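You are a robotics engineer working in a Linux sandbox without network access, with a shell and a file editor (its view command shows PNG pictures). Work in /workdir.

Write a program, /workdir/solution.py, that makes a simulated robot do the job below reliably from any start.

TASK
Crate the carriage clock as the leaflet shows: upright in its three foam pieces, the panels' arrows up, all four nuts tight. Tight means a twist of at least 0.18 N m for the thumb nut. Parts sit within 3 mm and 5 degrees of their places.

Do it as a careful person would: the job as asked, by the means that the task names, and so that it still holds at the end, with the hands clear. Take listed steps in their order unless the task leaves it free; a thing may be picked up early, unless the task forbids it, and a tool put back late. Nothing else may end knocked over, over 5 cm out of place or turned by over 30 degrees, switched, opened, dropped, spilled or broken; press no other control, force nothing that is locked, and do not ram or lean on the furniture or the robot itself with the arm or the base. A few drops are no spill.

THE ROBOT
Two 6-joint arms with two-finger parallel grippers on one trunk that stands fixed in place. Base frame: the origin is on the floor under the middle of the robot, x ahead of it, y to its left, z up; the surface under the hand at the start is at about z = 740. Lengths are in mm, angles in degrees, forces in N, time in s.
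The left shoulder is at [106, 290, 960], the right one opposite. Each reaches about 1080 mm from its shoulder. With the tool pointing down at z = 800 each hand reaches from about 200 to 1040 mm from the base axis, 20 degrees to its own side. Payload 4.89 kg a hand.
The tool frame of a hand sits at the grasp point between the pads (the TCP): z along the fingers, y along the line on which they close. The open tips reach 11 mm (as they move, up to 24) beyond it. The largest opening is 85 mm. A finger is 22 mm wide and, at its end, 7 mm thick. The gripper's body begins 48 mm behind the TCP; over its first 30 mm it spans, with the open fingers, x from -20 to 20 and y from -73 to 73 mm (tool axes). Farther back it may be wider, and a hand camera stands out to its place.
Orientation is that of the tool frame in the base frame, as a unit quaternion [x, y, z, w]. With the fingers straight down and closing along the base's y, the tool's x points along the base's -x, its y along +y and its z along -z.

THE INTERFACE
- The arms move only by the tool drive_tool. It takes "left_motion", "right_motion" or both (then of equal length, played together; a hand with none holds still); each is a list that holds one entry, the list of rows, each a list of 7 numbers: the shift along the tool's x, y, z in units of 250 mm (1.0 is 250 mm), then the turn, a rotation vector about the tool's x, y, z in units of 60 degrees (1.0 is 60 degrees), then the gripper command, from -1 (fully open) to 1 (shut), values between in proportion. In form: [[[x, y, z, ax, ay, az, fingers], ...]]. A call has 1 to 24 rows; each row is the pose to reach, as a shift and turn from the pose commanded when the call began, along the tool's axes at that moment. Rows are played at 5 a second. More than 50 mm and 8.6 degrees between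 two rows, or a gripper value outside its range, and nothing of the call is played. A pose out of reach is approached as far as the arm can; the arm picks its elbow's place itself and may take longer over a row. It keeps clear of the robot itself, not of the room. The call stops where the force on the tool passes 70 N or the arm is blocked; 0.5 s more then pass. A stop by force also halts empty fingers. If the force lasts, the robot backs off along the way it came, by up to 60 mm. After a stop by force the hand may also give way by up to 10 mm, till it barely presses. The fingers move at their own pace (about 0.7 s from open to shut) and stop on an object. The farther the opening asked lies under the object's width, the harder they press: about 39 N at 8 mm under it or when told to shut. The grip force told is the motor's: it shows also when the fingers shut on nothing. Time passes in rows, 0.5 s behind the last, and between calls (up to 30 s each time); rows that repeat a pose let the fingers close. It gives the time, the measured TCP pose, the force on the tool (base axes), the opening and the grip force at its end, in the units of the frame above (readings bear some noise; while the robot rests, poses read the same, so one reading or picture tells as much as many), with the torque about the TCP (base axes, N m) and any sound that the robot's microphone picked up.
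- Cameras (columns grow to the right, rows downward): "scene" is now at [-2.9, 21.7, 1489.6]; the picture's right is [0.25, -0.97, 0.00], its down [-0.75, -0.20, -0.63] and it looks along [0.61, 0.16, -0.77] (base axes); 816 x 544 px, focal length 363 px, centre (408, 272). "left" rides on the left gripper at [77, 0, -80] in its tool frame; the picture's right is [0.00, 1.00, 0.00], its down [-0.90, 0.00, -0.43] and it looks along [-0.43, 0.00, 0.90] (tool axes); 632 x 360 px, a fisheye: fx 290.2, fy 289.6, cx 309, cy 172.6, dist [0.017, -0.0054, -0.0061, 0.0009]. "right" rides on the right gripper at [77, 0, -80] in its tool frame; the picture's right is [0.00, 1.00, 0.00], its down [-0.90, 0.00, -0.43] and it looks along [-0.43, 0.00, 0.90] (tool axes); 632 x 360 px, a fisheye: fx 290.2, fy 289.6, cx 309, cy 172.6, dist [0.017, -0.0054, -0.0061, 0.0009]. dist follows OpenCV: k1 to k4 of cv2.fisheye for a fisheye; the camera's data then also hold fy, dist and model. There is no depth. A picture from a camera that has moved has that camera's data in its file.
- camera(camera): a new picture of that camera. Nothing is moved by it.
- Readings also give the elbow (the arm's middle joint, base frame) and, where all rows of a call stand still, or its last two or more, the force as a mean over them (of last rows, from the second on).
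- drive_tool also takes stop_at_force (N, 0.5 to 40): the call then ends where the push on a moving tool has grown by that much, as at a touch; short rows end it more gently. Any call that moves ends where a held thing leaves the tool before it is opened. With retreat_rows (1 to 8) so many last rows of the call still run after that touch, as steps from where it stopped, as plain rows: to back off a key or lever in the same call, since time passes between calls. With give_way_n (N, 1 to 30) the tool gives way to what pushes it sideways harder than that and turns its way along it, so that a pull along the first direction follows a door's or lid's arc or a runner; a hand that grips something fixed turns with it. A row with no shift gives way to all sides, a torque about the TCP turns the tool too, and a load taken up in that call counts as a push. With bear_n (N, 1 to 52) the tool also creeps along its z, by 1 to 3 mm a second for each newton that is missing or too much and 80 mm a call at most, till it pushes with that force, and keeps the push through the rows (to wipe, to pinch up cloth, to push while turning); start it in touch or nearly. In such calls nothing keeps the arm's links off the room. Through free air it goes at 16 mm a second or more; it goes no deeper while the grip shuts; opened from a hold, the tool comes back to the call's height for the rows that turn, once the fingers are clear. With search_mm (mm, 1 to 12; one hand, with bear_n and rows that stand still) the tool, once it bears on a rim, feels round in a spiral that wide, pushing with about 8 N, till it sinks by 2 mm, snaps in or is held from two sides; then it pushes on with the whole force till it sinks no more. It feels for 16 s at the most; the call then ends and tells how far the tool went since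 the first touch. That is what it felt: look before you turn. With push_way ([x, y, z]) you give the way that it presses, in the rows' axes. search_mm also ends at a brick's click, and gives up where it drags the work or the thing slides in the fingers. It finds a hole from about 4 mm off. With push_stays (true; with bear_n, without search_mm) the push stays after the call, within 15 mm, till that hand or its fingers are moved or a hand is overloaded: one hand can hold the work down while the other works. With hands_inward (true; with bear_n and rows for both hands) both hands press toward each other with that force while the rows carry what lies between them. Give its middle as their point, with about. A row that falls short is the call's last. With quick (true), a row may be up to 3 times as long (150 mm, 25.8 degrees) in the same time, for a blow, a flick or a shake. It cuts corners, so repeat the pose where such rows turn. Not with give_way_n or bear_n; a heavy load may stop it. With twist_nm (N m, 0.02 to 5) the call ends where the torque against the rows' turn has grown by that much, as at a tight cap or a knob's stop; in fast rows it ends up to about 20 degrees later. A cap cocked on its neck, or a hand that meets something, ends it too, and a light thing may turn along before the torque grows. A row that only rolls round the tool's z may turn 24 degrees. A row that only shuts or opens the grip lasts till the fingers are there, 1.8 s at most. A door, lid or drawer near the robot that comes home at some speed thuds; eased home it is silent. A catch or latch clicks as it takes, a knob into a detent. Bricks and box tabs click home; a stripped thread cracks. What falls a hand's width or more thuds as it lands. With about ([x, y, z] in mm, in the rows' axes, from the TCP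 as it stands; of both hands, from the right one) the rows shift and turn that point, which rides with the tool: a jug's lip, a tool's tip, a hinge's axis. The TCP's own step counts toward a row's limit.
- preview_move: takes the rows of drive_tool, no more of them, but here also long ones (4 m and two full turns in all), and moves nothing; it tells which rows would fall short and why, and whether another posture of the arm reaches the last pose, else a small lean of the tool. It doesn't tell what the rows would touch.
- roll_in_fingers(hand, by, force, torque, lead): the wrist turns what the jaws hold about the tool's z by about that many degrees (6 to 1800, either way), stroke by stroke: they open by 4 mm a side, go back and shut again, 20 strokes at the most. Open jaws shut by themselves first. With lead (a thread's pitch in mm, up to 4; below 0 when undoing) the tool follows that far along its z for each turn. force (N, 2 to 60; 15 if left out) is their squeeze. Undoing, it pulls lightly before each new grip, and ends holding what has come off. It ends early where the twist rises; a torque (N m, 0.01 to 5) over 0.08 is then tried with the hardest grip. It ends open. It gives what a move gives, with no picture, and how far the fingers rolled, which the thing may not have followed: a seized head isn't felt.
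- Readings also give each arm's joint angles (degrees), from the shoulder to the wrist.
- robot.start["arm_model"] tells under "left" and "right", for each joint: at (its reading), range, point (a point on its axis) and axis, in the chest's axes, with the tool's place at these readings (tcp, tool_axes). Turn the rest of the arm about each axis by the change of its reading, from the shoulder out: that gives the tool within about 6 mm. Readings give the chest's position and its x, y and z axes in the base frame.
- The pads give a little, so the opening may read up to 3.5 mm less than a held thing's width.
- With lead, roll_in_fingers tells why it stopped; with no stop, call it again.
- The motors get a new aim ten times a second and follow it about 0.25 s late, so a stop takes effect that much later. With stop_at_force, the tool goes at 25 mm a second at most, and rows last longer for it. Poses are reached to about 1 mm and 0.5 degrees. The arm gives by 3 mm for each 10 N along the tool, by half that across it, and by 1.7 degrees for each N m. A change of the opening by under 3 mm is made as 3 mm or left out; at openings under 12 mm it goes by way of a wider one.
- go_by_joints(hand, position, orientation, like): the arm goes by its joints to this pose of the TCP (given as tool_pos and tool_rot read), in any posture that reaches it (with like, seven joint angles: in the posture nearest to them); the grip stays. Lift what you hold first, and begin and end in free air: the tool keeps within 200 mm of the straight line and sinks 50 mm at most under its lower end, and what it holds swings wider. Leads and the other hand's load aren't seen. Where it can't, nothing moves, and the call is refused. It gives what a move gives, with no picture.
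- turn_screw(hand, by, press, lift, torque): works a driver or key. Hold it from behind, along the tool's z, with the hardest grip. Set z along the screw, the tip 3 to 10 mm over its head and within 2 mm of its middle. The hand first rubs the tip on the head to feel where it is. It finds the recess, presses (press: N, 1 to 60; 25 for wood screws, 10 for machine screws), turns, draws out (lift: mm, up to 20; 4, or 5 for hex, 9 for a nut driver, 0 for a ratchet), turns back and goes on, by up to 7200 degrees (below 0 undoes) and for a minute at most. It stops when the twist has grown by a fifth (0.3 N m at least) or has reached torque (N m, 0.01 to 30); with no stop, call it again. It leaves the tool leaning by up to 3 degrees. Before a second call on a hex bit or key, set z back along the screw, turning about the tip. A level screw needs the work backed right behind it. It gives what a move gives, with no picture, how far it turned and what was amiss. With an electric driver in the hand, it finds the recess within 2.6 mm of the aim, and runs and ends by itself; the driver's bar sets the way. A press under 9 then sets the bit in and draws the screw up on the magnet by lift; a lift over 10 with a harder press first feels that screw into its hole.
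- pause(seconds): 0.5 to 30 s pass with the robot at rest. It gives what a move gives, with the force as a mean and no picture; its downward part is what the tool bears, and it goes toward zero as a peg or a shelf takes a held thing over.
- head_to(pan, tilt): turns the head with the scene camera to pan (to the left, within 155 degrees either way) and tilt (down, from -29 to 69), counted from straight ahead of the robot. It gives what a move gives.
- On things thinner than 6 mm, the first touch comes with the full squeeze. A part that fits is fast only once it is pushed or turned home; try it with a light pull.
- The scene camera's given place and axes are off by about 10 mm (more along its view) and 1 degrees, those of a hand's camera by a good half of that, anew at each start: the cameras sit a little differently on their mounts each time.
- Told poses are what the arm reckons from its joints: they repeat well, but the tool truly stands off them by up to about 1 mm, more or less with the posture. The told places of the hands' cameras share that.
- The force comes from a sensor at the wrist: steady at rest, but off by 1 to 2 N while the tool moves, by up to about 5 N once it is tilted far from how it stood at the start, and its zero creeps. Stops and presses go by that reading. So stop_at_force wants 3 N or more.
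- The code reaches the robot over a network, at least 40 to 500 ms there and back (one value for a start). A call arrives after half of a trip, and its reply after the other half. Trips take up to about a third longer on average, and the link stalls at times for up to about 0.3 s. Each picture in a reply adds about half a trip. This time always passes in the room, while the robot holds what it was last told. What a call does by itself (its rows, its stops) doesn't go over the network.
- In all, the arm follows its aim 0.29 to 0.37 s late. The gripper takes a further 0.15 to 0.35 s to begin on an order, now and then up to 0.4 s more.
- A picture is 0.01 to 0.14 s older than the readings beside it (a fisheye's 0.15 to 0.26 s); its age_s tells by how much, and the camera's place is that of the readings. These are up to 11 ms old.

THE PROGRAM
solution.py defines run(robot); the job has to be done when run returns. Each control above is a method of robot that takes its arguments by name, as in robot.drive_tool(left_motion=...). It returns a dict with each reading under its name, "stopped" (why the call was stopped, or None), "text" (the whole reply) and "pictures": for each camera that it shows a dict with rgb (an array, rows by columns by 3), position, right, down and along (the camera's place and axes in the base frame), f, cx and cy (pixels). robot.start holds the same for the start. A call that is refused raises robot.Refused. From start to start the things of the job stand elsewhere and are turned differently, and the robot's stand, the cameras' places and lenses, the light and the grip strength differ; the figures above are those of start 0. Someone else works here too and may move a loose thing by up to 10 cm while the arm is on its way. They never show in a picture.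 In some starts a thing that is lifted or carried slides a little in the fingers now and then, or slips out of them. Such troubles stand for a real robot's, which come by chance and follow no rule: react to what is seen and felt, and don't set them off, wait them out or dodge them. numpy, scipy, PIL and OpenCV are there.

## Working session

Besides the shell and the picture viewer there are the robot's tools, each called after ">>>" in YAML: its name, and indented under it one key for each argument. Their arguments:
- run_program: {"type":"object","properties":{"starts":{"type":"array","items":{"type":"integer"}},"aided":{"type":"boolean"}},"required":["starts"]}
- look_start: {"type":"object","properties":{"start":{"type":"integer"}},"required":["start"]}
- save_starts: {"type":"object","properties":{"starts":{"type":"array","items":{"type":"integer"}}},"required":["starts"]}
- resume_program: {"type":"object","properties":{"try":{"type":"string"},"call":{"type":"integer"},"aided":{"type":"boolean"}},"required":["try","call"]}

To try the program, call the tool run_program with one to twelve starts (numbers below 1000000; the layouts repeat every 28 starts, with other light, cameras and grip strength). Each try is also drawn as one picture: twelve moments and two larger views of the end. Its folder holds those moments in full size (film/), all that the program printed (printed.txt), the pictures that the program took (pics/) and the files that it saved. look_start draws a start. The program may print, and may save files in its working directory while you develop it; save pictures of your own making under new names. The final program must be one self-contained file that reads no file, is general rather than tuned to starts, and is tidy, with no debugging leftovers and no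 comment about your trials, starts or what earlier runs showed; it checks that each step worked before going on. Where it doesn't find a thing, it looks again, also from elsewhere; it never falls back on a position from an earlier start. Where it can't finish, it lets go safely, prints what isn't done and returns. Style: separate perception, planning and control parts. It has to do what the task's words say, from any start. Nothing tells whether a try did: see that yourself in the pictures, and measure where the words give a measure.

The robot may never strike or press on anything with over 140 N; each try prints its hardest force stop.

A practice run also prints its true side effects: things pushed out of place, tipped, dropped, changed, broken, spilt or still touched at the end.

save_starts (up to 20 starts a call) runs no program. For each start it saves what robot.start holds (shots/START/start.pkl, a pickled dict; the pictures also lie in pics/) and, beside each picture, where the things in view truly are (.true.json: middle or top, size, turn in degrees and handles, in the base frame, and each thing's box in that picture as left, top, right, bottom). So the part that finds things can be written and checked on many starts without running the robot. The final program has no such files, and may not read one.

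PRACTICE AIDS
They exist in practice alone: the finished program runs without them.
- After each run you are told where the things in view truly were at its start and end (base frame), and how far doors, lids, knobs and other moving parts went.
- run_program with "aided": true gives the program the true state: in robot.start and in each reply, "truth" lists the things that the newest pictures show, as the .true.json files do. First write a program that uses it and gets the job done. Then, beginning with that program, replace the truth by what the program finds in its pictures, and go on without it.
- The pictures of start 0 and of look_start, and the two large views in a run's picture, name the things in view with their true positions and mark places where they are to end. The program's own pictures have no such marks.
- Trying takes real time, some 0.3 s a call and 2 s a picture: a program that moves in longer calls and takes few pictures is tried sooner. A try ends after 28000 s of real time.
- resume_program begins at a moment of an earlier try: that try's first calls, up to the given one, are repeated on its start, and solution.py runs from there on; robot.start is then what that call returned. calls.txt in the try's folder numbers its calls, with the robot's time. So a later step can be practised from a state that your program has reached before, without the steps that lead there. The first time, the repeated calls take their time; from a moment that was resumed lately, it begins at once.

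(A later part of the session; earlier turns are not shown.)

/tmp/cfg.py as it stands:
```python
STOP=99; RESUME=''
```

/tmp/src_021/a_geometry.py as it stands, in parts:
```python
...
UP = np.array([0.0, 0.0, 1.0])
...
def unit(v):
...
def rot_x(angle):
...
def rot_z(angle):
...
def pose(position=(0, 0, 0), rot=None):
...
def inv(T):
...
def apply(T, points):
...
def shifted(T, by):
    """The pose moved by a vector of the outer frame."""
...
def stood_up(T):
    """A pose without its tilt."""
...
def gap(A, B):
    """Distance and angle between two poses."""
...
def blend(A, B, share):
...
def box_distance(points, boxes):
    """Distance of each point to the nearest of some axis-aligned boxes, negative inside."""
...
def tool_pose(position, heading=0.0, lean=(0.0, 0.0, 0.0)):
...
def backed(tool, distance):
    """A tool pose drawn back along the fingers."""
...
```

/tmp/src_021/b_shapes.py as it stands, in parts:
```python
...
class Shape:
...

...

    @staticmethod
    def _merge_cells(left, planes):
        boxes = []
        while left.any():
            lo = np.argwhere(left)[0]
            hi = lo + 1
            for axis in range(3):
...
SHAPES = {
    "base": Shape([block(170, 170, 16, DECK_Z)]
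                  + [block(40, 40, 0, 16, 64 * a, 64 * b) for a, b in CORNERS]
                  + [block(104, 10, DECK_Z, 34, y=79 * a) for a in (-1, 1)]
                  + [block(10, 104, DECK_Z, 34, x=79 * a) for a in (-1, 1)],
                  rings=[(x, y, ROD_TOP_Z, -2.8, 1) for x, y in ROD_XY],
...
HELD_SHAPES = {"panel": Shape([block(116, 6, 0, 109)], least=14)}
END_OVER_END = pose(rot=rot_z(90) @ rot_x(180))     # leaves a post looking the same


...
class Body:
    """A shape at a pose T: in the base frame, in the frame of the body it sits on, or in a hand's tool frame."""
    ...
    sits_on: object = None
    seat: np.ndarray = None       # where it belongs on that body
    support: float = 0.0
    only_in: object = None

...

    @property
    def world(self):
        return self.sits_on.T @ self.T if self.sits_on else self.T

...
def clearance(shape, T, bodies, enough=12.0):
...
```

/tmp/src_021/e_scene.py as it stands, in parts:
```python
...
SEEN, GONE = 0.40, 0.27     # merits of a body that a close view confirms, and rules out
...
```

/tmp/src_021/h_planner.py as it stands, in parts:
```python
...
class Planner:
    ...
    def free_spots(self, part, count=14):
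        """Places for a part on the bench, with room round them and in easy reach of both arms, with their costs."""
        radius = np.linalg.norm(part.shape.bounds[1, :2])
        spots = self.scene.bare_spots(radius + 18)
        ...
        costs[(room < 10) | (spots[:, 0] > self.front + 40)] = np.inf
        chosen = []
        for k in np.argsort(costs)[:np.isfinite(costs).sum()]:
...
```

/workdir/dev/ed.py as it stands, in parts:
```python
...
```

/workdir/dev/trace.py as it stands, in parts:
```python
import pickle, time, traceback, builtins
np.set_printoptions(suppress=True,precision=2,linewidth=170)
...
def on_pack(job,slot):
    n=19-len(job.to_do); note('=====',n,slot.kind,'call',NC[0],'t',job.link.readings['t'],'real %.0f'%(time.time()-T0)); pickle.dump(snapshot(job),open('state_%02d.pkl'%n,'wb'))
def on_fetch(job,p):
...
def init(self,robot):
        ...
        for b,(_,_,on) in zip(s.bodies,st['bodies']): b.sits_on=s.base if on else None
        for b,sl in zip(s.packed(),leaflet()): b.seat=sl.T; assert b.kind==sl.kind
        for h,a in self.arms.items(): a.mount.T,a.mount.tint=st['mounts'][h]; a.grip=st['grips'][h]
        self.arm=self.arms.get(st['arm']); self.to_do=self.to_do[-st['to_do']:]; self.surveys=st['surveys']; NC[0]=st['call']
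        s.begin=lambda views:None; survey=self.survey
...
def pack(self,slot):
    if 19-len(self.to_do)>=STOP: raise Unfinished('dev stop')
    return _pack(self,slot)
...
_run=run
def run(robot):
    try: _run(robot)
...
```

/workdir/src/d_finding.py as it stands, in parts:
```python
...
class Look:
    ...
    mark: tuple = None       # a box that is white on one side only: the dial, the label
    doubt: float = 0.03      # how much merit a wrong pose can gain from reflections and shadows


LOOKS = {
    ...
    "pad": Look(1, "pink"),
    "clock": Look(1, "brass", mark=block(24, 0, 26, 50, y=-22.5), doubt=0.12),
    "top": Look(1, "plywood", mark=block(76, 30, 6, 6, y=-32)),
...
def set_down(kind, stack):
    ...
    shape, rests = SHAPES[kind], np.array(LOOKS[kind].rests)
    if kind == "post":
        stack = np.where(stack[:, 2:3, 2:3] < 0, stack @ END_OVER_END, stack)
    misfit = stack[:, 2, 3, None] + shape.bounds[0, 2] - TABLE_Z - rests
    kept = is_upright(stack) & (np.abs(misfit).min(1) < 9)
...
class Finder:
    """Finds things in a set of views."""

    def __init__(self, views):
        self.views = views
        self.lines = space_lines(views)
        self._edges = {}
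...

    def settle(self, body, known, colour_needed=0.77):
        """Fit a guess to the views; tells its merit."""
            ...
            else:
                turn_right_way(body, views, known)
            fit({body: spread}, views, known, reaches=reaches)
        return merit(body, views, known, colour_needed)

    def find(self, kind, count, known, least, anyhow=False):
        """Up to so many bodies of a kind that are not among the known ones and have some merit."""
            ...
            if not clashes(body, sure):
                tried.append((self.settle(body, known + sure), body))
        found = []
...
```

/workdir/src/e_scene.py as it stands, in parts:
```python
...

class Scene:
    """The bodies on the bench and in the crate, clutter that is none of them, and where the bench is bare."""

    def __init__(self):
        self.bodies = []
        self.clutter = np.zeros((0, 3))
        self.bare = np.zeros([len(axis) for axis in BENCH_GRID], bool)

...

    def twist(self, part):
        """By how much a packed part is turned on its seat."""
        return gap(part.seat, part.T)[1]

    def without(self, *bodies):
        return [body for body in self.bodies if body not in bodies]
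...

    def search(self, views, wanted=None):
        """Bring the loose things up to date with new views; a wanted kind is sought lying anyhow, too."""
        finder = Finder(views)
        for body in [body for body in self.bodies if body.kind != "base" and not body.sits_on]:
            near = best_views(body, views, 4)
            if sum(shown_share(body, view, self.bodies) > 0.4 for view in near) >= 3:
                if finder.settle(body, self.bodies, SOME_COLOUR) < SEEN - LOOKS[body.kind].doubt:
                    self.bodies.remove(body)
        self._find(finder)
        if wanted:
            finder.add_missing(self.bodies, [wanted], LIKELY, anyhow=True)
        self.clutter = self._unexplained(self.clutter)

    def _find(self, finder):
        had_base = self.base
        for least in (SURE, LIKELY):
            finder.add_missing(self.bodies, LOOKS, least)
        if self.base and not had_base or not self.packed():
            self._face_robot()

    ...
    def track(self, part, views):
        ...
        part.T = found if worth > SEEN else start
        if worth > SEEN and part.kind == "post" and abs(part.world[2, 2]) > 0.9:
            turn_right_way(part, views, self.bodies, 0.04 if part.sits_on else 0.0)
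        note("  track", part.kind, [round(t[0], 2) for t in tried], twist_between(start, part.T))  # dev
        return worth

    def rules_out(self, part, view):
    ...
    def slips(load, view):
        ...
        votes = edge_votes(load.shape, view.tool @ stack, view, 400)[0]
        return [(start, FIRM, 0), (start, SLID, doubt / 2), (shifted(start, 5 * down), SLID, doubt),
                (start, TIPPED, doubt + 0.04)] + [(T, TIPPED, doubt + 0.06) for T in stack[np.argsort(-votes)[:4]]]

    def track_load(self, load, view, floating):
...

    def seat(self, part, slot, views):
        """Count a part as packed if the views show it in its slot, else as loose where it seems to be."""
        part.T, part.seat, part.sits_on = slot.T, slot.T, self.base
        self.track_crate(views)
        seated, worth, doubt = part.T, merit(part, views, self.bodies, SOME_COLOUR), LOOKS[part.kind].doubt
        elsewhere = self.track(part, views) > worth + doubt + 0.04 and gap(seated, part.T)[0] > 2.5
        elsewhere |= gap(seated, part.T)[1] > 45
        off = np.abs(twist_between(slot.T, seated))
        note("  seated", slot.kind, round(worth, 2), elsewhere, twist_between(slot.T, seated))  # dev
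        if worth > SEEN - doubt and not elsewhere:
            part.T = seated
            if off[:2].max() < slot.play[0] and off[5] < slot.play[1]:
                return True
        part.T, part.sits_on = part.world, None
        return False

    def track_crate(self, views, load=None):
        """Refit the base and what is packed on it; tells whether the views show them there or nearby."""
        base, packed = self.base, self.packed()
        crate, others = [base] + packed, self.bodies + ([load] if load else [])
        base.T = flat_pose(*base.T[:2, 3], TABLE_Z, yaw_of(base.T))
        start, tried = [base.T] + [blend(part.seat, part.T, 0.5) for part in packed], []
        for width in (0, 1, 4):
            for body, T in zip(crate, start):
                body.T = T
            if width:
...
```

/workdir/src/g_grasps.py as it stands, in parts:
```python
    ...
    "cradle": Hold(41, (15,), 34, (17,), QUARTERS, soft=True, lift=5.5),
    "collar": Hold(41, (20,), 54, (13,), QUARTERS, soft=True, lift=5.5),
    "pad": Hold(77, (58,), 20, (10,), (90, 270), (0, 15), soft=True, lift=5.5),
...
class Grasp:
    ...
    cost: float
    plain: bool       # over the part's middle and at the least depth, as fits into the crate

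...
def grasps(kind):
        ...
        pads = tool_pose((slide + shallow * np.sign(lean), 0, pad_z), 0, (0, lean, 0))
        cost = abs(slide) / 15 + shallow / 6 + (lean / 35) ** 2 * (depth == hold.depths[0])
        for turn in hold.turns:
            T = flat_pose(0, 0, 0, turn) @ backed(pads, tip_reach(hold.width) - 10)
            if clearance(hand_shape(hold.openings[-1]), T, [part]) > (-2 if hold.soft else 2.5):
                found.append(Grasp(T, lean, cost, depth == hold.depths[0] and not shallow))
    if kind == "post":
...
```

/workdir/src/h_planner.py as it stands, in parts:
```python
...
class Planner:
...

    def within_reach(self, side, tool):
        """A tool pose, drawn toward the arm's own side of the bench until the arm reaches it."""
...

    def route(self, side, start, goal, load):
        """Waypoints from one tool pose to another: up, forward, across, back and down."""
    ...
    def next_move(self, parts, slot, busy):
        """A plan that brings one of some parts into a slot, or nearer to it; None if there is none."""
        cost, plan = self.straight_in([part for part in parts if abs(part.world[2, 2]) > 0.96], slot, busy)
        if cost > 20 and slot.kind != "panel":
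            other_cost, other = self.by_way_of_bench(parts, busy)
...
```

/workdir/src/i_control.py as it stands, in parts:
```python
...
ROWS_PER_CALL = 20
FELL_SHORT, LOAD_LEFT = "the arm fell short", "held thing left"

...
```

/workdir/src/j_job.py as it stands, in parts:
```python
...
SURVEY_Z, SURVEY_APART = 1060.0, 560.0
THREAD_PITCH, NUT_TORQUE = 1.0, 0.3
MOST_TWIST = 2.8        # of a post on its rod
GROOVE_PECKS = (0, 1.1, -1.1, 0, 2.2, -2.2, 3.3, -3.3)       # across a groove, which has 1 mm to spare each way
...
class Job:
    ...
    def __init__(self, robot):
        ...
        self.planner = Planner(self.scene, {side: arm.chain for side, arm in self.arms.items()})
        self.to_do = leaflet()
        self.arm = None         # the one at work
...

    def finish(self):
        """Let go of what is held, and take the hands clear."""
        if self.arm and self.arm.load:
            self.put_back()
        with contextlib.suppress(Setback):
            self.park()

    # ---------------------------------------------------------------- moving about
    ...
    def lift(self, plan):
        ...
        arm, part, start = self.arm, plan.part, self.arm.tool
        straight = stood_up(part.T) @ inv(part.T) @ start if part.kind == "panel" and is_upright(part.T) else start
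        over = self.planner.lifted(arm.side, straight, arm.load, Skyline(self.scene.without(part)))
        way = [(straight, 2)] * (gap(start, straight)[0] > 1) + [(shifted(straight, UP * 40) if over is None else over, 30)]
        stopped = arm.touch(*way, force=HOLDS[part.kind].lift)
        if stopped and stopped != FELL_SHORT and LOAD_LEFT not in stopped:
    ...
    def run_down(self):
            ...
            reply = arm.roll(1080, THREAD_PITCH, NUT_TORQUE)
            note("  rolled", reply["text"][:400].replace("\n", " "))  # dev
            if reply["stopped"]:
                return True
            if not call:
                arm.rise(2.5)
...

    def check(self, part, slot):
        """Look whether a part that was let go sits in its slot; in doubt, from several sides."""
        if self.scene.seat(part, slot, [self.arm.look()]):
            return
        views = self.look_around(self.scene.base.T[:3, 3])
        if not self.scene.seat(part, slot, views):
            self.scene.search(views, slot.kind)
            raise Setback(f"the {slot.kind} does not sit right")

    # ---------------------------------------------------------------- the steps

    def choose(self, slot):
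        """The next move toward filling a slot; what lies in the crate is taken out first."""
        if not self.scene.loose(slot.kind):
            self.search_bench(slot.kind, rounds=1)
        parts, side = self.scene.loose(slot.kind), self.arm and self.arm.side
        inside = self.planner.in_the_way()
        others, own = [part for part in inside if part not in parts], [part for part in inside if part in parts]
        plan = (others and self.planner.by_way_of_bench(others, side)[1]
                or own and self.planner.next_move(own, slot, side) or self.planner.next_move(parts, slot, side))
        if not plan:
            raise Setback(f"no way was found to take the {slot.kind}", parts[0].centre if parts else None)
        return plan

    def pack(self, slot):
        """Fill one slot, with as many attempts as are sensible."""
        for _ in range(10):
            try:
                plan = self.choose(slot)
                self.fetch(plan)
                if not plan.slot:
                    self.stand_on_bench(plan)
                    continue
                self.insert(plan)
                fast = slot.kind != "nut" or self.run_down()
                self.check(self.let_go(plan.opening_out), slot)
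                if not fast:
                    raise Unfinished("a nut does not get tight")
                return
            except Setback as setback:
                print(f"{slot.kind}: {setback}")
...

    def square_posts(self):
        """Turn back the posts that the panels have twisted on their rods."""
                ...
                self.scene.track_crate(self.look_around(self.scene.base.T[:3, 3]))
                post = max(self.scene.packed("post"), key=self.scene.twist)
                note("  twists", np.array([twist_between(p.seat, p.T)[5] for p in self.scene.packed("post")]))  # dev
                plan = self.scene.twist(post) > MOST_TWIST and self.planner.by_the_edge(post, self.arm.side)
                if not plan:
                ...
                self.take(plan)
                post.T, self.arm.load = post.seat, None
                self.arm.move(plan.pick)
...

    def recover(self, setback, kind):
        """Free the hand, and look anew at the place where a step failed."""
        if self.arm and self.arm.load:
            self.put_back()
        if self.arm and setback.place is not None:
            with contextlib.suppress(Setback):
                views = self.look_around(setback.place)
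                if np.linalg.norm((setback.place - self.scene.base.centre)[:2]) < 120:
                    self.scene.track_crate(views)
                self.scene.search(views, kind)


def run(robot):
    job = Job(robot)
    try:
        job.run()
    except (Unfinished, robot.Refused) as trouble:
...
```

View /tmp/a.png

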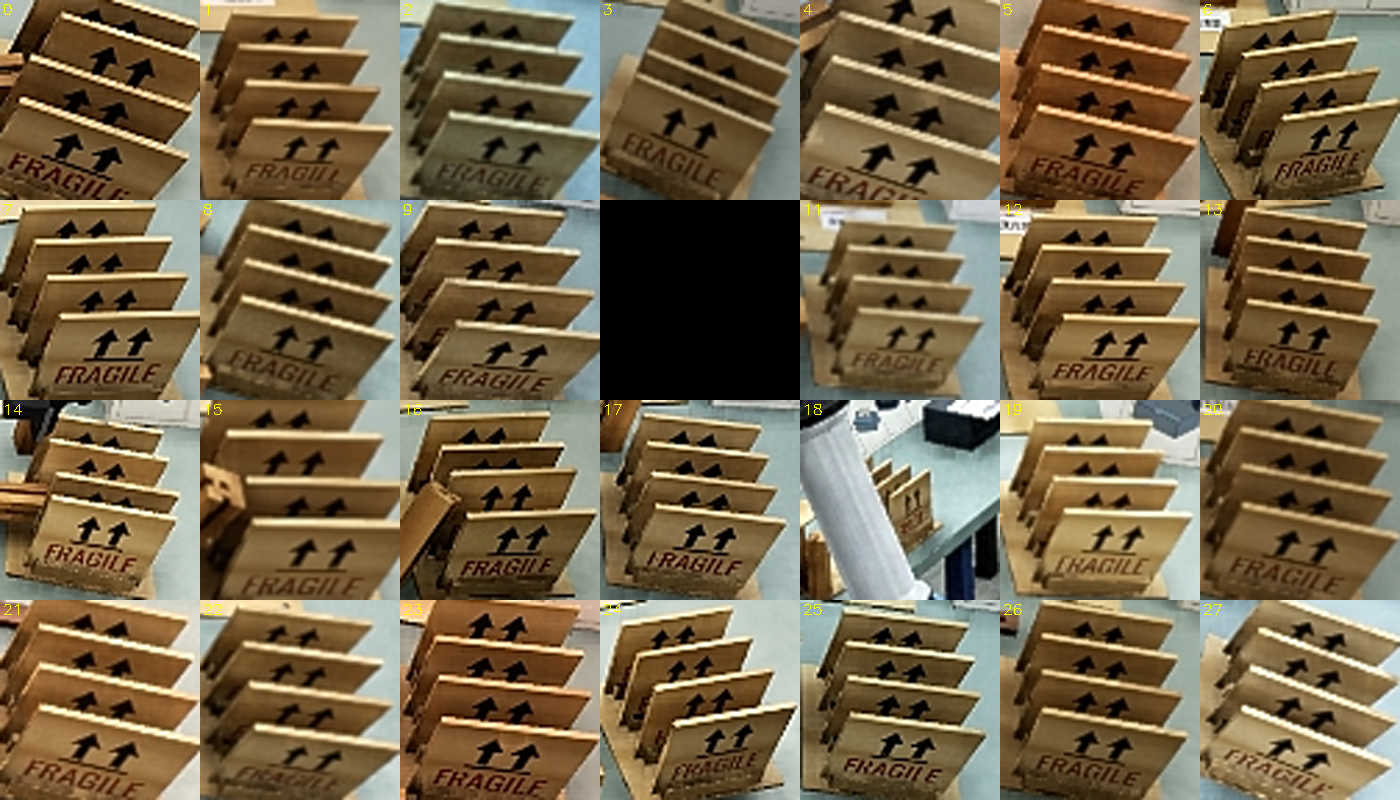

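```bash
cd /workdir; cp -r src /tmp/src_before_ctx9; cat > /tmp/e1.py <<'E'
from ed import *
B='/workdir/src/b_shapes.py'
sub(B,"    seat: np.ndarray = None       # where it belongs on that body\n","    slot: object = None           # its place on that body\n")

# ---- finder
sub(D,"""    doubt: float = 0.03      # how much merit a wrong pose can gain from reflections and shadows
""","""    doubt: float = 0.03      # how much merit a wrong pose can gain from reflections and shadows
    gleam: float = 0.0       # and how much more right before the camera
""")
sub(D,"doubt=0.12),","doubt=0.12, gleam=0.09),")
sub(D,"""    if kind == "post":
        stack = np.where(stack[:, 2:3, 2:3] < 0, stack @ END_OVER_END, stack)
    misfit""","""    if kind in FLIPS:
        stack = np.where(stack[:, 2:3, 2:3] < 0, stack @ FLIPS[kind], stack)
    misfit""")
sub(B,"""END_OVER_END = pose(rot=rot_z(90) @ rot_x(180))     # leaves a post looking the same
""","""# The turns upside down that leave a shape the same.
END_OVER_END = pose(rot=rot_z(90) @ rot_x(180))
FLIPS = {"post": END_OVER_END,
         **{kind: pose(2 * SHAPES[kind].centre, rot_x(180)) for kind in ("collar", "pad", "panel", "bar")}}
""")
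sub(D,"""    \"\"\"Finds things in a set of views.\"\"\"

    def __init__(self, views):
        self.views = views
""","""    \"\"\"Finds things in a set of views; a find that was doubted before has to be so much the better.\"\"\"

    def __init__(self, views, doubted=()):
        self.views, self.doubted = views, doubted
""")
sub(D,"""                turn_right_way(body, views, known)
""","""                turn_right_way(body, views, known, handicap)
""")
sub(D,"def settle(self, body, known, colour_needed=0.77):","def settle(self, body, known, colour_needed=0.77, handicap=0.0):")
sub(D,"""    def find(self, kind""","""    def distrust(self, body):
        \"\"\"What speaks against a find: that it reaches into the bench, or was doubted before.\"\"\"
        points = apply(body.T, body.shape.inner[:40])[None]
        doubts = sum(inside_share(points, [other], 3.0)[0] > 0.6 for other in self.doubted if other.kind == body.kind)
        return 0.1 * doubts + 0.04 * max(0.0, -4 - heights_of(body.shape, body.T[None])[0])

    def find(self, kind""")
sub(D,"tried.append((self.settle(body, known + sure), body))","tried.append((self.settle(body, known + sure) - self.distrust(body), body))")

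# ---- scene
sub(E,"""        self.bodies = []
        self.clutter""","""        self.bodies = []
        self.doubted = []
        self.clutter""")
sub(E,"""    def twist(self, part):
        \"\"\"By how much a packed part is turned on its seat.\"\"\"
        return gap(part.seat, part.T)[1]

""","")
sub(E,"""class Scene:
""","""def twist(part):
    \"\"\"By how much a packed part is turned on its seat.\"\"\"
    return gap(part.slot.T, part.T)[1]


def strays(part):
    \"\"\"How far a packed part is off its seat, as a share of its play.\"\"\"
    off = np.abs(twist_between(part.slot.T, part.T))
    return max(off[:2].max() / part.slot.play[0], off[5] / part.slot.play[1])


class Scene:
""")
between(E,"    def search(self","    def _find(",'''    def search(self, views, wanted=None):
        """Bring the loose things up to date with new views; a wanted kind is sought lying anyhow, too."""
        finder = Finder(views, list(self.doubted))
        for body in [body for body in self.bodies if body.kind != "base" and not body.sits_on]:
            near, look = best_views(body, views, 4), LOOKS[body.kind]
            if sum(shown_share(body, view, self.bodies) > 0.4 for view in near) >= 3:
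                if finder.settle(body, self.bodies, SOME_COLOUR, 0.1 * bool(look.mark)) < SEEN - look.doubt:
                    self.doubt(body)
        self._find(finder)
        if wanted:
            finder.add_missing(self.bodies, [wanted], LIKELY, anyhow=True)
        self.clutter = self._unexplained(self.clutter)

    def doubt(self, body):
        """Drop a body, until it is found anew."""
        self.bodies.remove(body)
        self.doubted.append(body)

''')
sub(E,"""        if worth > SEEN and part.kind == "post" and abs(part.world[2, 2]) > 0.9:
            turn_right_way(part, views, self.bodies, 0.04 if part.sits_on else 0.0)
""","""        if worth > SEEN and part.kind == "post" and abs(part.world[2, 2]) > 0.9:
            turn_right_way(part, views, self.bodies, 0.04 if part.sits_on else 0.0)
        elif part.kind == "clock" and part.sits_on:
            turn_right_way(part, views, self.bodies, -0.2)      # the dial has to show
""")
sub(E,"""        return [(start, FIRM, 0), (start, SLID, doubt / 2), (shifted(start, 5 * down), SLID, doubt),
                (start, TIPPED, doubt + 0.04)] + [(T, TIPPED, doubt + 0.06) for T in stack[np.argsort(-votes)[:4]]]
""","""        moved = [(start, SLID, doubt / 2), (shifted(start, 5 * down), SLID, doubt), (start, TIPPED, doubt + 0.04),
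                 *[(T, TIPPED, doubt + 0.06) for T in stack[np.argsort(-votes)[:4]]]]
        return [(start, FIRM, 0)] + [(T, spread, gain + LOOKS[load.kind].gleam) for T, spread, gain in moved]
""")
between(E,"    def seat(self","    def track_crate(",'''    def seat(self, part, slot, views):
        """Count a part as packed if the views show it in its slot, else as loose where it seems to be."""
        part.T, part.slot, part.sits_on = slot.T, slot, self.base
        self.track_crate(views)
        seated, worth, doubt = part.T, merit(part, views, self.bodies, SOME_COLOUR), LOOKS[part.kind].doubt
        elsewhere = self.track(part, views) > worth + doubt + 0.04 and gap(seated, part.T)[0] > 2.5
        elsewhere |= gap(seated, part.T)[1] > 45
        note("  seated", slot.kind, round(worth, 2), elsewhere, twist_between(slot.T, seated), [round(strays(p), 1) for p in self.packed("cradle")])  # dev
        if worth > SEEN - doubt and not elsewhere:
            part.T = seated
            if strays(part) < 1 and not self.cradle_shifted():
                return True
        self.unpack(part)
        return False

    def cradle_shifted(self):
        """Whether the cradle has been pushed so far aside that it will be in the way of the posts."""
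        return not self.packed("post") and any(strays(cradle) > 1.6 for cradle in self.packed("cradle"))

    @staticmethod
    def unpack(*parts):
        for part in parts:
            part.T, part.sits_on = part.world, None

''')
sub(E,"blend(part.seat, part.T, 0.5)","blend(part.slot.T, part.T, 0.5)")

# ---- grasps
sub(G,'"collar": Hold(41, (20,), 54, (13,),','"collar": Hold(41, (20,), 54, (13, 7),')
sub(G,"(lean / 35) ** 2 * (depth == hold.depths[0])\n","(lean / 35) ** 2 * (depth == hold.depths[0])\n        cost += 2 * (depth < hold.depths[0])\n")
sub(G,"""    @property
    def asides(self):""","""    def widen(self):
        \"\"\"Ask a little less of the next attempt.\"\"\"
        self.play = np.minimum(np.multiply(self.play, 1.15), Slot.play)

    @property
    def asides(self):""")

# ---- planner
sub(H,"""        cost, plan = self.straight_in([part for part in parts if abs(part.world[2, 2]) > 0.96], slot, busy)
""","""        upright = 0.55 if slot.kind == "panel" else 0.96
        cost, plan = self.straight_in([part for part in parts if abs(part.world[2, 2]) > upright], slot, busy)
""")
sub(H,"""    def within_reach(self""","""    @staticmethod
    def side_for(place, busy):
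        \"\"\"The arm that looks at a place: the one at work, unless that has to reach far across.\"\"\"
        return busy if busy and abs(place[1]) < 200 else "left" if place[1] > 0 else "right"

    def within_reach(self""")
sub(H,"""    def route(self""","""    def way_out(self, part):
        \"\"\"The shift that takes a part from under what overhangs it; none where it can rise straight up.\"\"\"
        others = self.scene.without(part)

        def cost(shift):
            steps = [shift / 2] + [shift + UP * height for height in range(0, 160, 10)]
            room = [clearance(part.shape, shifted(part.world, step), others, 2.0) for step in steps]
            return np.clip(min(room[:2] + [0]) - np.array(room), 0, None).max() - min(room[:2]) + np.linalg.norm(shift) / 30

        shifts = [rot_z(angle) @ (length, 0, 4) for length in (15, 30, 50) for angle in range(0, 360, 45)]
        return min([np.zeros(3)] + shifts, key=cost)

    def route(self""")

# ---- job
between(J,"        self.to_do = leaflet()","    def finish(",'''        self.slots = leaflet()
        self.arm = None         # the one at work
        self.surveys = 0

    @property
    def to_do(self):
        filled = [part.slot for part in self.scene.packed()]
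        return [slot for slot in self.slots if slot not in filled]

    @property
    def side(self):
        return self.arm and self.arm.side

    def run(self):
        self.scene.begin(self.survey())
        self.search_bench("base")
        self.search_bench("post", rounds=1)
        attempts = Counter()
        while self.to_do:
            slot = self.to_do[0]
            if attempts[slot] == MOST_ATTEMPTS:
                raise Unfinished(f"the {slot.kind} could not be put in")
            if slot.kind == "top" and not attempts[slot]:
                self.square_posts()
            attempts[slot] += 1
            try:
                self.pack(slot)
            except Setback as setback:
                print(f"{slot.kind}: {setback}")
                self.recover(setback, slot.kind)

''')
sub(J,"MOST_TWIST = 2.8 ","MOST_ATTEMPTS = 12      # at one slot\nMOST_TWIST = 2.8 ")
sub(J,"""            if reply["stopped"]:
                return True
""","""            if TIGHT in (reply["stopped"] or ""):
                return True
""")
sub(J,"""            note("  rolled", reply["text"][:400].replace("\\n", " "))  # dev\n""","")
sub(I,'FELL_SHORT, LOAD_LEFT = "the arm fell short", "held thing left"','FELL_SHORT, LOAD_LEFT, TIGHT = "the arm fell short", "held thing left", "torque asked for"')
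between(J,"    def check(self","    def square_posts(",'''    def check(self, part, slot):
        """Look whether a part that was let go sits in its slot; in doubt, from several sides."""
        scene, views = self.scene, [self.arm.look()]
        if slot.kind == "clock":
            self.travel(self.planner.within_reach(self.side, scene.base.T @ BEFORE_DIAL))
            views.append(self.arm.look())
        if scene.seat(part, slot, views):
            return
        views += self.look_around(scene.base.T[:3, 3])
        if not scene.seat(part, slot, views):
            slot.widen()
            if scene.cradle_shifted():
                scene.unpack(*scene.packed())
            scene.search(views, slot.kind)
            raise Setback(f"the {slot.kind} does not sit right")

    # ---------------------------------------------------------------- the steps

    def choose(self, slot):
        """The next move toward filling a slot; what lies in the crate is taken out first."""
        if not self.scene.loose(slot.kind):
            self.search_bench(slot.kind, rounds=1)
        parts, inside = self.scene.loose(slot.kind), self.planner.in_the_way()
        if not parts:
            raise Setback(f"no {slot.kind} was found")
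        others, own = [part for part in inside if part not in parts], [part for part in inside if part in parts]
        plan = (others and self.planner.by_way_of_bench(others, self.side)[1]
                or own and self.planner.next_move(own, slot, self.side)
                or self.planner.next_move(parts, slot, self.side))
        if not plan:
            self.scene.doubt(parts[0])
            raise Setback(f"no way was found to take the {slot.kind}", parts[0].centre)
        return plan

    def pack(self, slot):
        """One attempt at filling a slot, or one move on the way to that."""
        plan = self.choose(slot)
        self.fetch(plan)
        if not plan.slot:
            self.stand_on_bench(plan)
            return
        self.insert(plan)
        fast = slot.kind != "nut" or self.run_down()
        part = self.let_go(plan.opening_out)
        if not fast:
            raise Setback("the nut does not get tight", part.centre)
        self.check(part, slot)

''')
sub(J,"key=self.scene.twist)","key=twist)")
sub(J,"self.scene.twist(post) > MOST_TWIST and self.planner.by_the_edge(post, self.arm.side)","twist(post) > MOST_TWIST and self.planner.by_the_edge(post, self.side)")
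sub(J,"twist_between(p.seat, p.T)","twist_between(p.slot.T, p.T)")
sub(J,"post.T, self.arm.load = post.seat, None","post.T, self.arm.load = post.slot.T, None")
sub(J,"""        if self.arm and setback.place is not None:
            with contextlib.suppress(Setback):
""","""        if setback.place is not None:
            with contextlib.suppress(Setback):
                self.work_with(self.planner.side_for(setback.place, self.side))
""")
sub(J,"THREAD_PITCH, NUT_TORQUE","BEFORE_DIAL = tool_pose((0, -45, 190), 90)      # in the base's frame\nTHREAD_PITCH, NUT_TORQUE")
E
dev/py /tmp/e1.py; sed -n 1,30p src/a_geometry.py; grep -n "def tool_pose" -A22 src/a_geometry.py; grep -n "def stood_up" -A8 src/*.py; cat /tmp/a0.txt /tmp/a1.txt
```

```text
import contextlib
import itertools
import math
from dataclasses import dataclass, replace
from functools import cached_property, lru_cache

import cv2
import numpy as np
from scipy import ndimage
from scipy.linalg import block_diag
from scipy.spatial import cKDTree
from scipy.spatial.transform import Rotation


# ======================================================================
# Geometry (mm and degrees; a pose is a 4 x 4 matrix)
# ======================================================================

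UP = np.array([0.0, 0.0, 1.0])
DOWN = np.diag([-1.0, 1.0, -1.0])     # fingers down, camera on the robot's side


def unit(v):
    v = np.asarray(v, float)
    return v / np.maximum(np.linalg.norm(v, axis=-1, keepdims=True), 1e-9)


def spin(rotvec):
    """Rotation matrix of a rotation vector given in degrees."""
    return Rotation.from_rotvec(np.asarray(rotvec, float), degrees=True).as_matrix()
156:def tool_pose(position, heading=0.0, lean=(0.0, 0.0, 0.0)):
157-    return pose(position, spin(lean) @ rot_z(heading) @ DOWN)
158-
159-
160-def backed(tool, distance):
161-    """A tool pose drawn back along the fingers."""
162-    return tool @ pose((0.0, 0.0, -distance))
src/a_geometry.py:93:def stood_up(T):
src/a_geometry.py-94-    """A pose without its tilt."""
src/a_geometry.py-95-    return flat_pose(*T[:3, 3], yaw_of(T))
src/a_geometry.py-96-
src/a_geometry.py-97-
src/a_geometry.py-98-def wrap(angle, period=360.0):
src/a_geometry.py-99-    return (angle + period / 2) % period - period / 2
src/a_geometry.py-100-
src/a_geometry.py-101-
56 48s panel[0.65 !!BAD(5mm,y1,t5@[ 505 -238  800])] nut[] !!MISSING 1 | phantoms
58 49s | phantoms post 0.45 [ 449 -342  757] panel 0.57 [549 962 771]
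60 48s panel[0.63 !!BAD(7mm,y0,t3@[ 567 -237  800])] | phantoms post 0.42 [ 451 -221  766] panel 0.45 [583 220 767]
63 47s clock[0.57] | phantoms post 0.42 [ 513 -349  762] panel 0.51 [589 938 790]
65 44s | phantoms post 0.44 [ 521 -316  763] panel 0.69 [ 476 -144  739] bar 0.53 [632 -90 746]
69 46s | phantoms post 0.41 [ 553 -223  759] panel 0.49 [687 163 768]
74 52s post[0.56] | phantoms panel 0.52 [638 113 768]
57 44s | phantoms post 0.42 [ 486 -292  758] panel 0.61 [592 110 755] bar 0.48 [572 -89 777]
59 52s panel[0.70 !!BAD(3mm,y0,t3@[ 554 -246  800])] | phantoms post 0.47 [ 561 -229  749]
61 53s | phantoms post 0.61 [ 499 -194  743] panel 0.67 [474 -26 743] bar 0.42 [586  -8 758]
64 42s | phantoms panel 0.49 [528 944 782]
66 54s | phantoms post 0.45 [ 478 -242  775] panel 0.44 [536 160 768]
70 43s panel[0.63 !!BAD(5mm,y0,t3@[ 628 -322  800])] | phantoms post 0.40 [ 682 -324  761] bar 0.41 [724 -80 763]
79 44s panel[0.59 !!BAD(4mm,y0,t4@[ 559 -267  800])] | phantoms post 0.43 [ 522 -261  770] panel 0.42 [ 516 -268  760] bar 0.61 [531 -45 746]
```

```bash
cd /workdir; cat > /tmp/e2.py <<'E'
from ed import *
sub('/workdir/src/a_geometry.py',"from dataclasses import","from collections import Counter\nfrom dataclasses import")
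between(H,"    def way_out(self","    def route(self",'''    def way_out(self, part):
        """The shift that takes a part beside the crate from under its edge; none if it can rise straight up."""
        base, crate = self.scene.base, [self.scene.base] + self.scene.packed()
        if np.abs(apply(inv(base.T), part.centre)[:2]).max() > base.shape.bounds[1, 0]:
            for shift in np.outer(range(0, 60, 10), unit((part.centre - base.centre) * (1, 1, 0)) + 0.1 * UP):
                if all(clearance(part.shape, shifted(part.world, shift + UP * height), crate, 2.0) > 1
                       for height in range(20, 180, 10)):
                    return shift
        return np.zeros(3)

''')
sub(J,"""        straight = stood_up(part.T) @ inv(part.T) @ start if part.kind == "panel" and is_upright(part.T) else start
        over = self.planner.lifted(arm.side, straight, arm.load, Skyline(self.scene.without(part)))
        way = [(straight, 2)] * (gap(start, straight)[0] > 1) + [(shifted(straight, UP * 40) if over is None else over, 30)]
""","""        in_rack = part.kind == "panel" and is_upright(part.T)
        free = stood_up(part.T) @ inv(part.T) @ start if in_rack else shifted(start, self.planner.way_out(part))
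        over = self.planner.lifted(arm.side, free, arm.load, Skyline(self.scene.without(part)))
        way = [(free, 2)] * (gap(start, free)[0] > 1) + [(shifted(free, UP * 40) if over is None else over, 30)]
""")
between(J,"        if scene.seat(part, slot, views):","    # ---------------------------------------------------------------- the steps",'''        if not (scene.seat(part, slot, views) or scene.seat(part, slot, views + self.look_around(scene.base.centre))):
            slot.widen()
            raise Setback(f"the {slot.kind} does not sit right", scene.base.centre)

''')
between(J,"    def recover(self","def run(robot)",'''    def recover(self, setback, kind):
        """Free the hand, and look anew at the place where a step failed; a shifted cradle means starting over."""
        scene = self.scene
        if self.arm and self.arm.load:
            self.put_back()
        if setback.place is not None:
            with contextlib.suppress(Setback):
                self.work_with(self.planner.side_for(setback.place, self.side))
                views = self.look_around(setback.place)
                at_crate = np.linalg.norm((setback.place - scene.base.centre)[:2]) < 120 and scene.track_crate(views)
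                scene.search(views, kind)
                if at_crate and scene.cradle_shifted():
                    scene.unpack(*scene.packed())


''')
sub(J,"""        if self.arm and self.arm.load:
            self.put_back()
        with contextlib.suppress(Setback):
            self.park()
""","""        with contextlib.suppress(Setback, self.link.robot.Refused):
            if self.arm and self.arm.load:
                self.put_back()
            self.park()
""")
T='/workdir/dev/trace.py'
sub(T,"""    n=19-len(job.to_do); note(""","""    n=job.slots.index(slot); note(""")
sub(T,"pickle.dump(snapshot(job),open('state_%02d.pkl'%n,'wb'))","pickle.dump(snapshot(job),open('state_%02d%s.pkl'%(n,'_%d'%NC[0] if os.path.exists('state_%02d.pkl'%n) else ''),'wb'))")
sub(T,"import pickle, time,","import os, pickle, time,")
sub(T,"for b,sl in zip(s.packed(),leaflet()): b.seat=sl.T; assert b.kind==sl.kind","for b,sl in zip(s.packed(),self.slots): b.slot=sl; assert b.kind==sl.kind")
sub(T," self.to_do=self.to_do[-st['to_do']:];","")
sub(T,"if 19-len(self.to_do)>=STOP","if self.slots.index(slot)>=STOP")
E
dev/py /tmp/e2.py
cat > dev/x_drop.py <<'E'
# practice only: provoke drops and misplacements
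import re as _re
_m=_re.search(r'start(\d+)',os.getcwd()); START=int(_m.group(1)) if _m else 0
_rnd=np.random.default_rng(START)
DROPS={}
for _k,_slots,_p in (('cradle',[0],.5),('clock',[1],.4),('collar',[2],.5),('post',[3,4,5,6],.7),('panel',[9,10],PANELS if 'PANELS' in globals() else .3),('pad',[11],.7),('top',[12],.7),('bar',[13,14],1.),('nut',[15],1.)):
    _n=int(_rnd.choice(_slots)); _h=_rnd.uniform(70,135)
    if _rnd.random()<_p: DROPS[_n]=_h
SPECIAL=globals().get('SPECIALS',{}).get(START)
note('INJECT',DROPS,SPECIAL)
_lift=Job.lift
def lift(self,plan):
    n=self.slots.index(self.to_do[0])
    if n not in DROPS or plan.part.kind!=self.to_do[0].kind: return _lift(self,plan)
    arm=self.arm; h=DROPS.pop(n); touch=arm.touch; z0=arm.tool[2,3]
    def dropping(*way,**k):
        del arm.touch
        top=way[-1][0]; r=touch(*way[:-1],(at_height(top,min(z0+h,top[2,3])),30),**k)
        if r: return r
        hold=HOLDS[plan.part.kind]; note('PRINT injected drop',plan.part.kind,'%.0f'%(arm.tool[2,3]-z0))
        arm.set_opening(hold.openings[0] if hold.soft else hold.width+7); self.link.drive({arm:[arm.commanded]*3}); arm.set_opening(hold.width if hold.soft else 0)
        return None
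    arm.touch=dropping
    return _lift(self,plan)
Job.lift=lift
_pack2=Job.pack; DONE=set()
def pack(self,slot):
    if SPECIAL=='cradle' and slot.kind=='cradle' and not DONE:
        slot.bias=(2.8,0); slot.play=(9,9)
    if SPECIAL=='cradle' and slot.kind=='clock' and not DONE:
        slot.bias=(2.8,0)
    if SPECIAL=='cradle' and slot.kind=='collar' and not DONE:
        DONE.add(1); self.slots[0].bias=self.slots[1].bias=(0,0); self.slots[0].play=(1.2,.9)
    if SPECIAL=='clock' and slot.kind=='clock' and not DONE:
        c=self.scene.loose('clock')[0]; slot.T=slot.T@pose(rot=rot_z(90)); chk=self.check
        def check(part,s):
            del self.check; DONE.add(1); slot.T=leaflet()[1].T; return chk(part,s)
        slot.T=leaflet()[1].T@pose(rot=rot_z(90)); self.check=check
    if SPECIAL=='collar' and slot.kind=='collar' and not DONE:
        slot.bias=(0,2.4); chk=self.check
        def check(part,s):
            del self.check; DONE.add(1); slot.bias=(0,0); return chk(part,s)
        self.check=check
    return _pack2(self,slot)
Job.pack=pack
E
cat dev/build.py; cat dev/tplan.py
```

```text
"""build.py [--final] [extra.py ...]: concatenate src modules (+ dev extras) into solution.py"""
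import sys,glob,re,os
final='--final' in sys.argv
extras=[a for a in sys.argv[1:] if not a.startswith('--')]
out=[]
for f in sorted(glob.glob('/workdir/src/[a-z]_*.py'))+extras:
    s=open(f).read()
    s=re.sub(r'^from (?:[a-z]_\w+) import \*\n+','',s,flags=re.M)
    if final: s=''.join(l for l in s.splitlines(True) if not l.rstrip().endswith('# dev'))
    out.append(s.strip('\n')+'\n')
open('/workdir/solution.py','w').write('\n\n'.join(out))
compile(open('/workdir/solution.py').read(),'solution.py','exec')
print('built',sum(o.count('\n') for o in out),'lines')
"""tplan.py layouts [-v]: dry-run the planner on stored scenes"""
from tscene import *
from h_planner import *
st=pickle.load(open('/workdir/shots/0/start.pkl','rb'))
CH={h:Chain(st['arm_model'][h],pose(st['chest position'],np.transpose(st['chest axes']))) for h in ('left','right')}
def lean(T): return np.linalg.norm(lean_of(T))
def check(P,side,a,b,load,w):
    bad=[]; pts=P.route(side,a,b,load); path=[]; s=a
    for g in pts: path+=leg(s,g,CH[side].turn_between(s,g),45); s=g
    n=sum(CH[side].solve(t) is None for t in path)
    if n: bad.append('IK%d'%n)
    return bad
def dry(s,verbose):
    sc=load_scene(s); P=Planner(sc,CH); busy=None; out=[]; t0=time.time()
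    cur={'left':tool_pose((400,700,1080)),'right':tool_pose((400,-700,1080))}
    def do(p):
        nonlocal busy
        goal=sc.base.T@p.slot.T@p.goal if p.slot else p.goal; place=goal@p.grasp.T
        bad=check(P,p.side,cur[p.side],backed(p.pick,95),None,0)
        sc.bodies.remove(p.part); over=shifted(place,UP*((p.slot.entry if p.slot else 0)+15))
        bad+=check(P,p.side,shifted(p.pick,UP*30),over,Body(p.part.kind,inv(p.grasp.T),True),0)
        txt='%s%s:%s c%.0f l%.0f/%.0f h%.0f/%.0f o%d/%d%s'%('' if p.slot else '^' if abs(goal[2,2])>.9 else '_',p.part.kind,p.side[0],P.cost,lean(p.pick),lean(place),heading_of(p.pick),heading_of(place),p.opening_in,p.opening_out,' '+' '.join(bad) if bad else '')
        if verbose or bad or (not p.slot and (p.part.kind!='nut' or P.cost>9)) or P.cost>16 or lean(place)>12: out.append(txt)
        sc.bodies.append(p.part); cur[p.side]=shifted(place,UP*70); busy=p.side
        if p.slot: p.part.T,p.part.sits_on=p.slot.T,sc.base
        else: p.part.T=set_down(p.part.kind,goal[None])[0][0]
    for b in P.in_the_way():
        P.cost,p=P.by_way_of_bench([b],busy)
        if p: do(p)
        else: out.append('!!CANNOT CLEAR %s'%b.kind)
    for slot in leaflet():
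        for k in range(3):
            parts=sc.loose(slot.kind)
            if not parts: break
            p=P.next_move(parts,slot,busy)
            if p is None: out.append('!!NO PLAN %s %s'%(slot.kind,slot.T[:2,3])); break
            do(p)
            if p.slot: break
    print(s,'%.0fs'%(time.time()-t0),np.int_(sc.base.T[:2,3]),' | '.join(out),flush=True)
if __name__=='__main__':
    for s in sys.argv[1:]:
        if s!='-v': dry(int(s),'-v' in sys.argv)
```

```bash
cd /workdir; pkill -f tall.py; cat /tmp/a0.txt /tmp/a1.txt | tail -n +1 | grep -c . ; cat > dev/tundo.py <<'E'
from sets import *
from h_planner import *
def scene_of(st):
    s=Scene(); s.bodies=[Body(k,T) for k,T,_ in st['bodies']]; s.clutter,s.bare=st['clutter'],st['bare']
    for b,(_,_,on) in zip(s.bodies,st['bodies']): b.sits_on=s.base if on else None
    for b,sl in zip(s.packed(),leaflet()): b.slot=sl
    z=st['start']; return s,Planner(s,{h:Chain(z['arm_model'][h],pose(z['chest position'],np.transpose(z['chest axes']))) for h in ('left','right')})
if __name__=='__main__':
  for d in RUNS[int(sys.argv[1])::2]:
    s,P=scene_of(state(d,'03')); s.unpack(*s.packed()); out=[]; t0=time.time(); slot=leaflet()[0]
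    for k in range(3):
        parts,inside=s.loose('cradle'),P.in_the_way(); others=[p for p in inside if p not in parts]
        if others: c,plan=P.by_way_of_bench(others,'left')
        else: plan=P.next_move(parts,slot,'left'); c=P.cost
        if not plan: out.append('NONE'); break
        out.append('%s c%.0f l%d o%d %s'%(plan.part.kind,c,plan.grasp.lean,plan.opening_in,'slot' if plan.slot else np.int_(plan.goal[:3,3])))
        if not plan.slot: plan.part.T=plan.goal
    print(d[-2:],'%.0fs'%(time.time()-t0),out,flush=True)
E
(dev/py dev/tundo.py 0 & dev/py dev/tundo.py 1; wait) 2>&1 | tail -30
```

```text
16
57 2s ['collar c21 l-15 o20 [490 310 740]', 'clock c5 l0 o68 [610 430 740]', 'cradle c1 l0 o15 slot']
56 3s ['collar c18 l0 o20 [600 430 740]', 'clock c4 l0 o68 [430 400 740]', 'cradle c3 l0 o15 slot']
59 4s ['collar c17 l15 o20 [580 370 740]', 'clock c7 l0 o68 [710 460 740]', 'cradle c5 l0 o15 slot']
58 3s ['collar c17 l-15 o20 [480 250 740]', 'clock c5 l0 o68 [610 340 740]', 'cradle c1 l0 o15 slot']
61 5s ['collar c21 l0 o20 [ 480 -390  740]', 'clock c4 l0 o68 [460 380 740]', 'cradle c2 l0 o15 slot']
60 5s ['collar c19 l0 o20 [480 400 740]', 'clock c8 l0 o68 [610 460 740]', 'cradle c4 l0 o15 slot']
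64 3s ['collar c17 l-15 o20 [480 220 740]', 'clock c4 l0 o68 [430 590 740]', 'cradle c2 l0 o15 slot']
63 3s ['collar c18 l0 o20 [580 220 740]', 'clock c5 l0 o68 [530 620 740]', 'cradle c2 l0 o15 slot']
66 3s ['collar c17 l0 o20 [440 360 740]', 'clock c6 l0 o68 [380 630 740]', 'cradle c5 l0 o15 slot']
65 2s ['collar c17 l0 o20 [480 320 740]', 'clock c5 l0 o68 [610 250 740]', 'cradle c3 l0 o15 slot']
70 3s ['collar c18 l0 o20 [660 300 740]', 'clock c7 l0 o68 [580 630 740]', 'cradle c2 l0 o15 slot']
69 3s ['collar c19 l-15 o20 [580 350 740]', 'clock c7 l0 o68 [710 300 740]', 'cradle c5 l0 o15 slot']
79 3s ['collar c21 l-15 o20 [530 340 740]', 'clock c5 l0 o68 [390 350 740]', 'cradle c2 l0 o15 slot']
74 5s ['collar c17 l-15 o20 [550 320 740]', 'clock c7 l0 o68 [660 630 740]', 'cradle c4 l0 o15 slot']
82 1s ['NONE']
83 3s ['collar c19 l0 o20 [440 400 740]', 'clock c7 l0 o68 [ 560 -380  740]', 'cradle c1 l0 o15 slot']
86 2s ['collar c17 l-15 o20 [480 250 740]', 'clock c5 l0 o68 [610 350 740]', 'cradle c1 l0 o15 slot']
```

```bash
cd /workdir; cat > /tmp/t.py <<'E'
from tundo import *
for d in ('022_start82','019_start57'):
    s,P=scene_of(state(d,'03')); s.unpack(*s.packed()); part=s.loose('collar')[0]; others=s.without(part); hold=HOLDS['collar']
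    print('spots',len(P.free_spots(part)),[round(c,1) for c,_ in P.free_spots(part)][:4],'burden',P.burden(part),P.burden(s.loose('clock')[0]))
    for c,plan in sorted(P.picks([part],'left'),key=lambda x:x[0])[:14]:
        tools=[backed(plan.pick,x) for x in (0,15,28,42,95)]; tools.append(shifted(tools[-1],UP*45))
        if plan.grasp.plain: continue
        print(plan.side,plan.grasp.lean,'%.1f'%c,P.cramp(tools,hold,others),P.snag(tools[0],hold,others),P.stretch(plan.side,tools,Body('collar',inv(plan.grasp.T),True),others))
E
dev/py /tmp/t.py
```

```text
spots 0 [] burden 0.0 0.0
left 0 2.3 (14.524275188988995, 20) 0.6427088578761815 0.0
left -15 2.6 (inf, 0) 0.642358333612947 0.0
spots 1 [np.float64(8.3)] burden 0.0 0.0
left 0 2.4 (14.541372144680418, 20) 0.6416812765461655 0.24
```

```bash
cd /workdir; cat > /tmp/e3.py <<'E'
from ed import *
between(H,"        radius = np.linalg.norm(part.shape.bounds[1, :2])","        chosen = []",'''        half = part.shape.bounds[1, :2]
        radius = np.linalg.norm(half)
        spots = self.scene.bare_spots(radius + 12)
        room = np.min([box_distance(apply(inv(body.world), spots), body.shape.bounds[None])
                       for body in self.scene.without(part)], 0)
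        costs = np.linalg.norm((spots[:, :2] - (540, 0)) / (150, 250), axis=1) + 100 / np.clip(room - radius, 6, 70)
        costs += np.maximum(spots[:, 0] - self.front - 40, 0) / 4
        costs[room < half.min() + 12] = np.inf
''')
sub(G,"cost += 2 * (depth < hold.depths[0])","cost += 4 * (depth < hold.depths[0])")
sub(G,"depth == hold.depths[0] and not shallow))","depth <= hold.depths[0] and not shallow))")
sub(G,"# over the part's middle and at the least depth, as fits into the crate","# over the part's middle and not too deep, as fits into the crate")
E
dev/py /tmp/e3.py; (dev/py dev/tundo.py 0 & dev/py dev/tundo.py 1; wait) 2>&1 | tail -30; sed -i 's/if p.slot: p.part.T,p.part.sits_on=p.slot.T,sc.base/if p.slot: p.part.T,p.part.sits_on,p.part.slot=p.slot.T,sc.base,p.slot/' dev/tplan.py; ls dev/scenes
```

```text
57 4s ['collar c23 l-15 o20 [490 310 740]', 'clock c5 l0 o68 [610 430 740]', 'cradle c1 l0 o15 slot']
56 4s ['collar c20 l0 o20 [600 430 740]', 'clock c4 l0 o68 [430 400 740]', 'cradle c3 l0 o15 slot']
58 3s ['collar c19 l-15 o20 [480 250 740]', 'clock c5 l0 o68 [420 620 740]', 'cradle c1 l0 o15 slot']
59 5s ['collar c19 l15 o20 [580 370 740]', 'clock c7 l0 o68 [710 460 740]', 'cradle c5 l0 o15 slot']
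60 6s ['collar c21 l0 o20 [480 400 740]', 'clock c8 l0 o68 [ 520 -410  740]', 'cradle c4 l0 o15 slot']
61 6s ['collar c23 l0 o20 [ 480 -390  740]', 'clock c4 l0 o68 [460 380 740]', 'cradle c2 l0 o15 slot']
63 4s ['collar c20 l0 o20 [580 220 740]', 'clock c5 l0 o68 [520 600 740]', 'cradle c2 l0 o15 slot']
64 5s ['collar c19 l-15 o20 [480 220 740]', 'clock c4 l0 o68 [430 590 740]', 'cradle c2 l0 o15 slot']
65 4s ['collar c19 l0 o20 [480 320 740]', 'clock c5 l0 o68 [610 250 740]', 'cradle c3 l0 o15 slot']
66 5s ['collar c19 l0 o20 [440 360 740]', 'clock c6 l0 o68 [370 620 740]', 'cradle c5 l0 o15 slot']
70 4s ['collar c20 l0 o20 [660 300 740]', 'clock c6 l-15 o68 [570 640 740]', 'cradle c2 l0 o15 slot']
69 6s ['collar c21 l-15 o20 [580 350 740]', 'clock c7 l0 o68 [ 540 -410  740]', 'cradle c5 l0 o15 slot']
79 4s ['collar c23 l-15 o20 [530 340 740]', 'clock c5 l0 o68 [390 350 740]', 'cradle c2 l0 o15 slot']
74 5s ['collar c19 l-15 o20 [550 320 740]', 'clock c7 l0 o68 [470 640 740]', 'cradle c4 l0 o15 slot']
83 3s ['collar c21 l0 o20 [440 400 740]', 'clock c7 l0 o68 [ 560 -380  740]', 'cradle c1 l0 o15 slot']
82 3s ['collar c33 l0 o20 [500 350 740]', 'clock c6 l0 o68 [ 500 -400  740]', 'cradle c2 l0 o15 slot']
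86 2s ['collar c19 l-15 o20 [480 250 740]', 'clock c5 l0 o68 [420 640 740]', 'cradle c1 l0 o15 slot']
0.pkl
1.pkl
10.pkl
11.pkl
12.pkl
13.pkl
14.pkl
15.pkl
16.pkl
17.pkl
18.pkl
19.pkl
2.pkl
20.pkl
21.pkl
22.pkl
23.pkl
24.pkl
25.pkl
26.pkl
27.pkl
3.pkl
4.pkl
5.pkl
6.pkl
7.pkl
8.pkl
9.pkl
```

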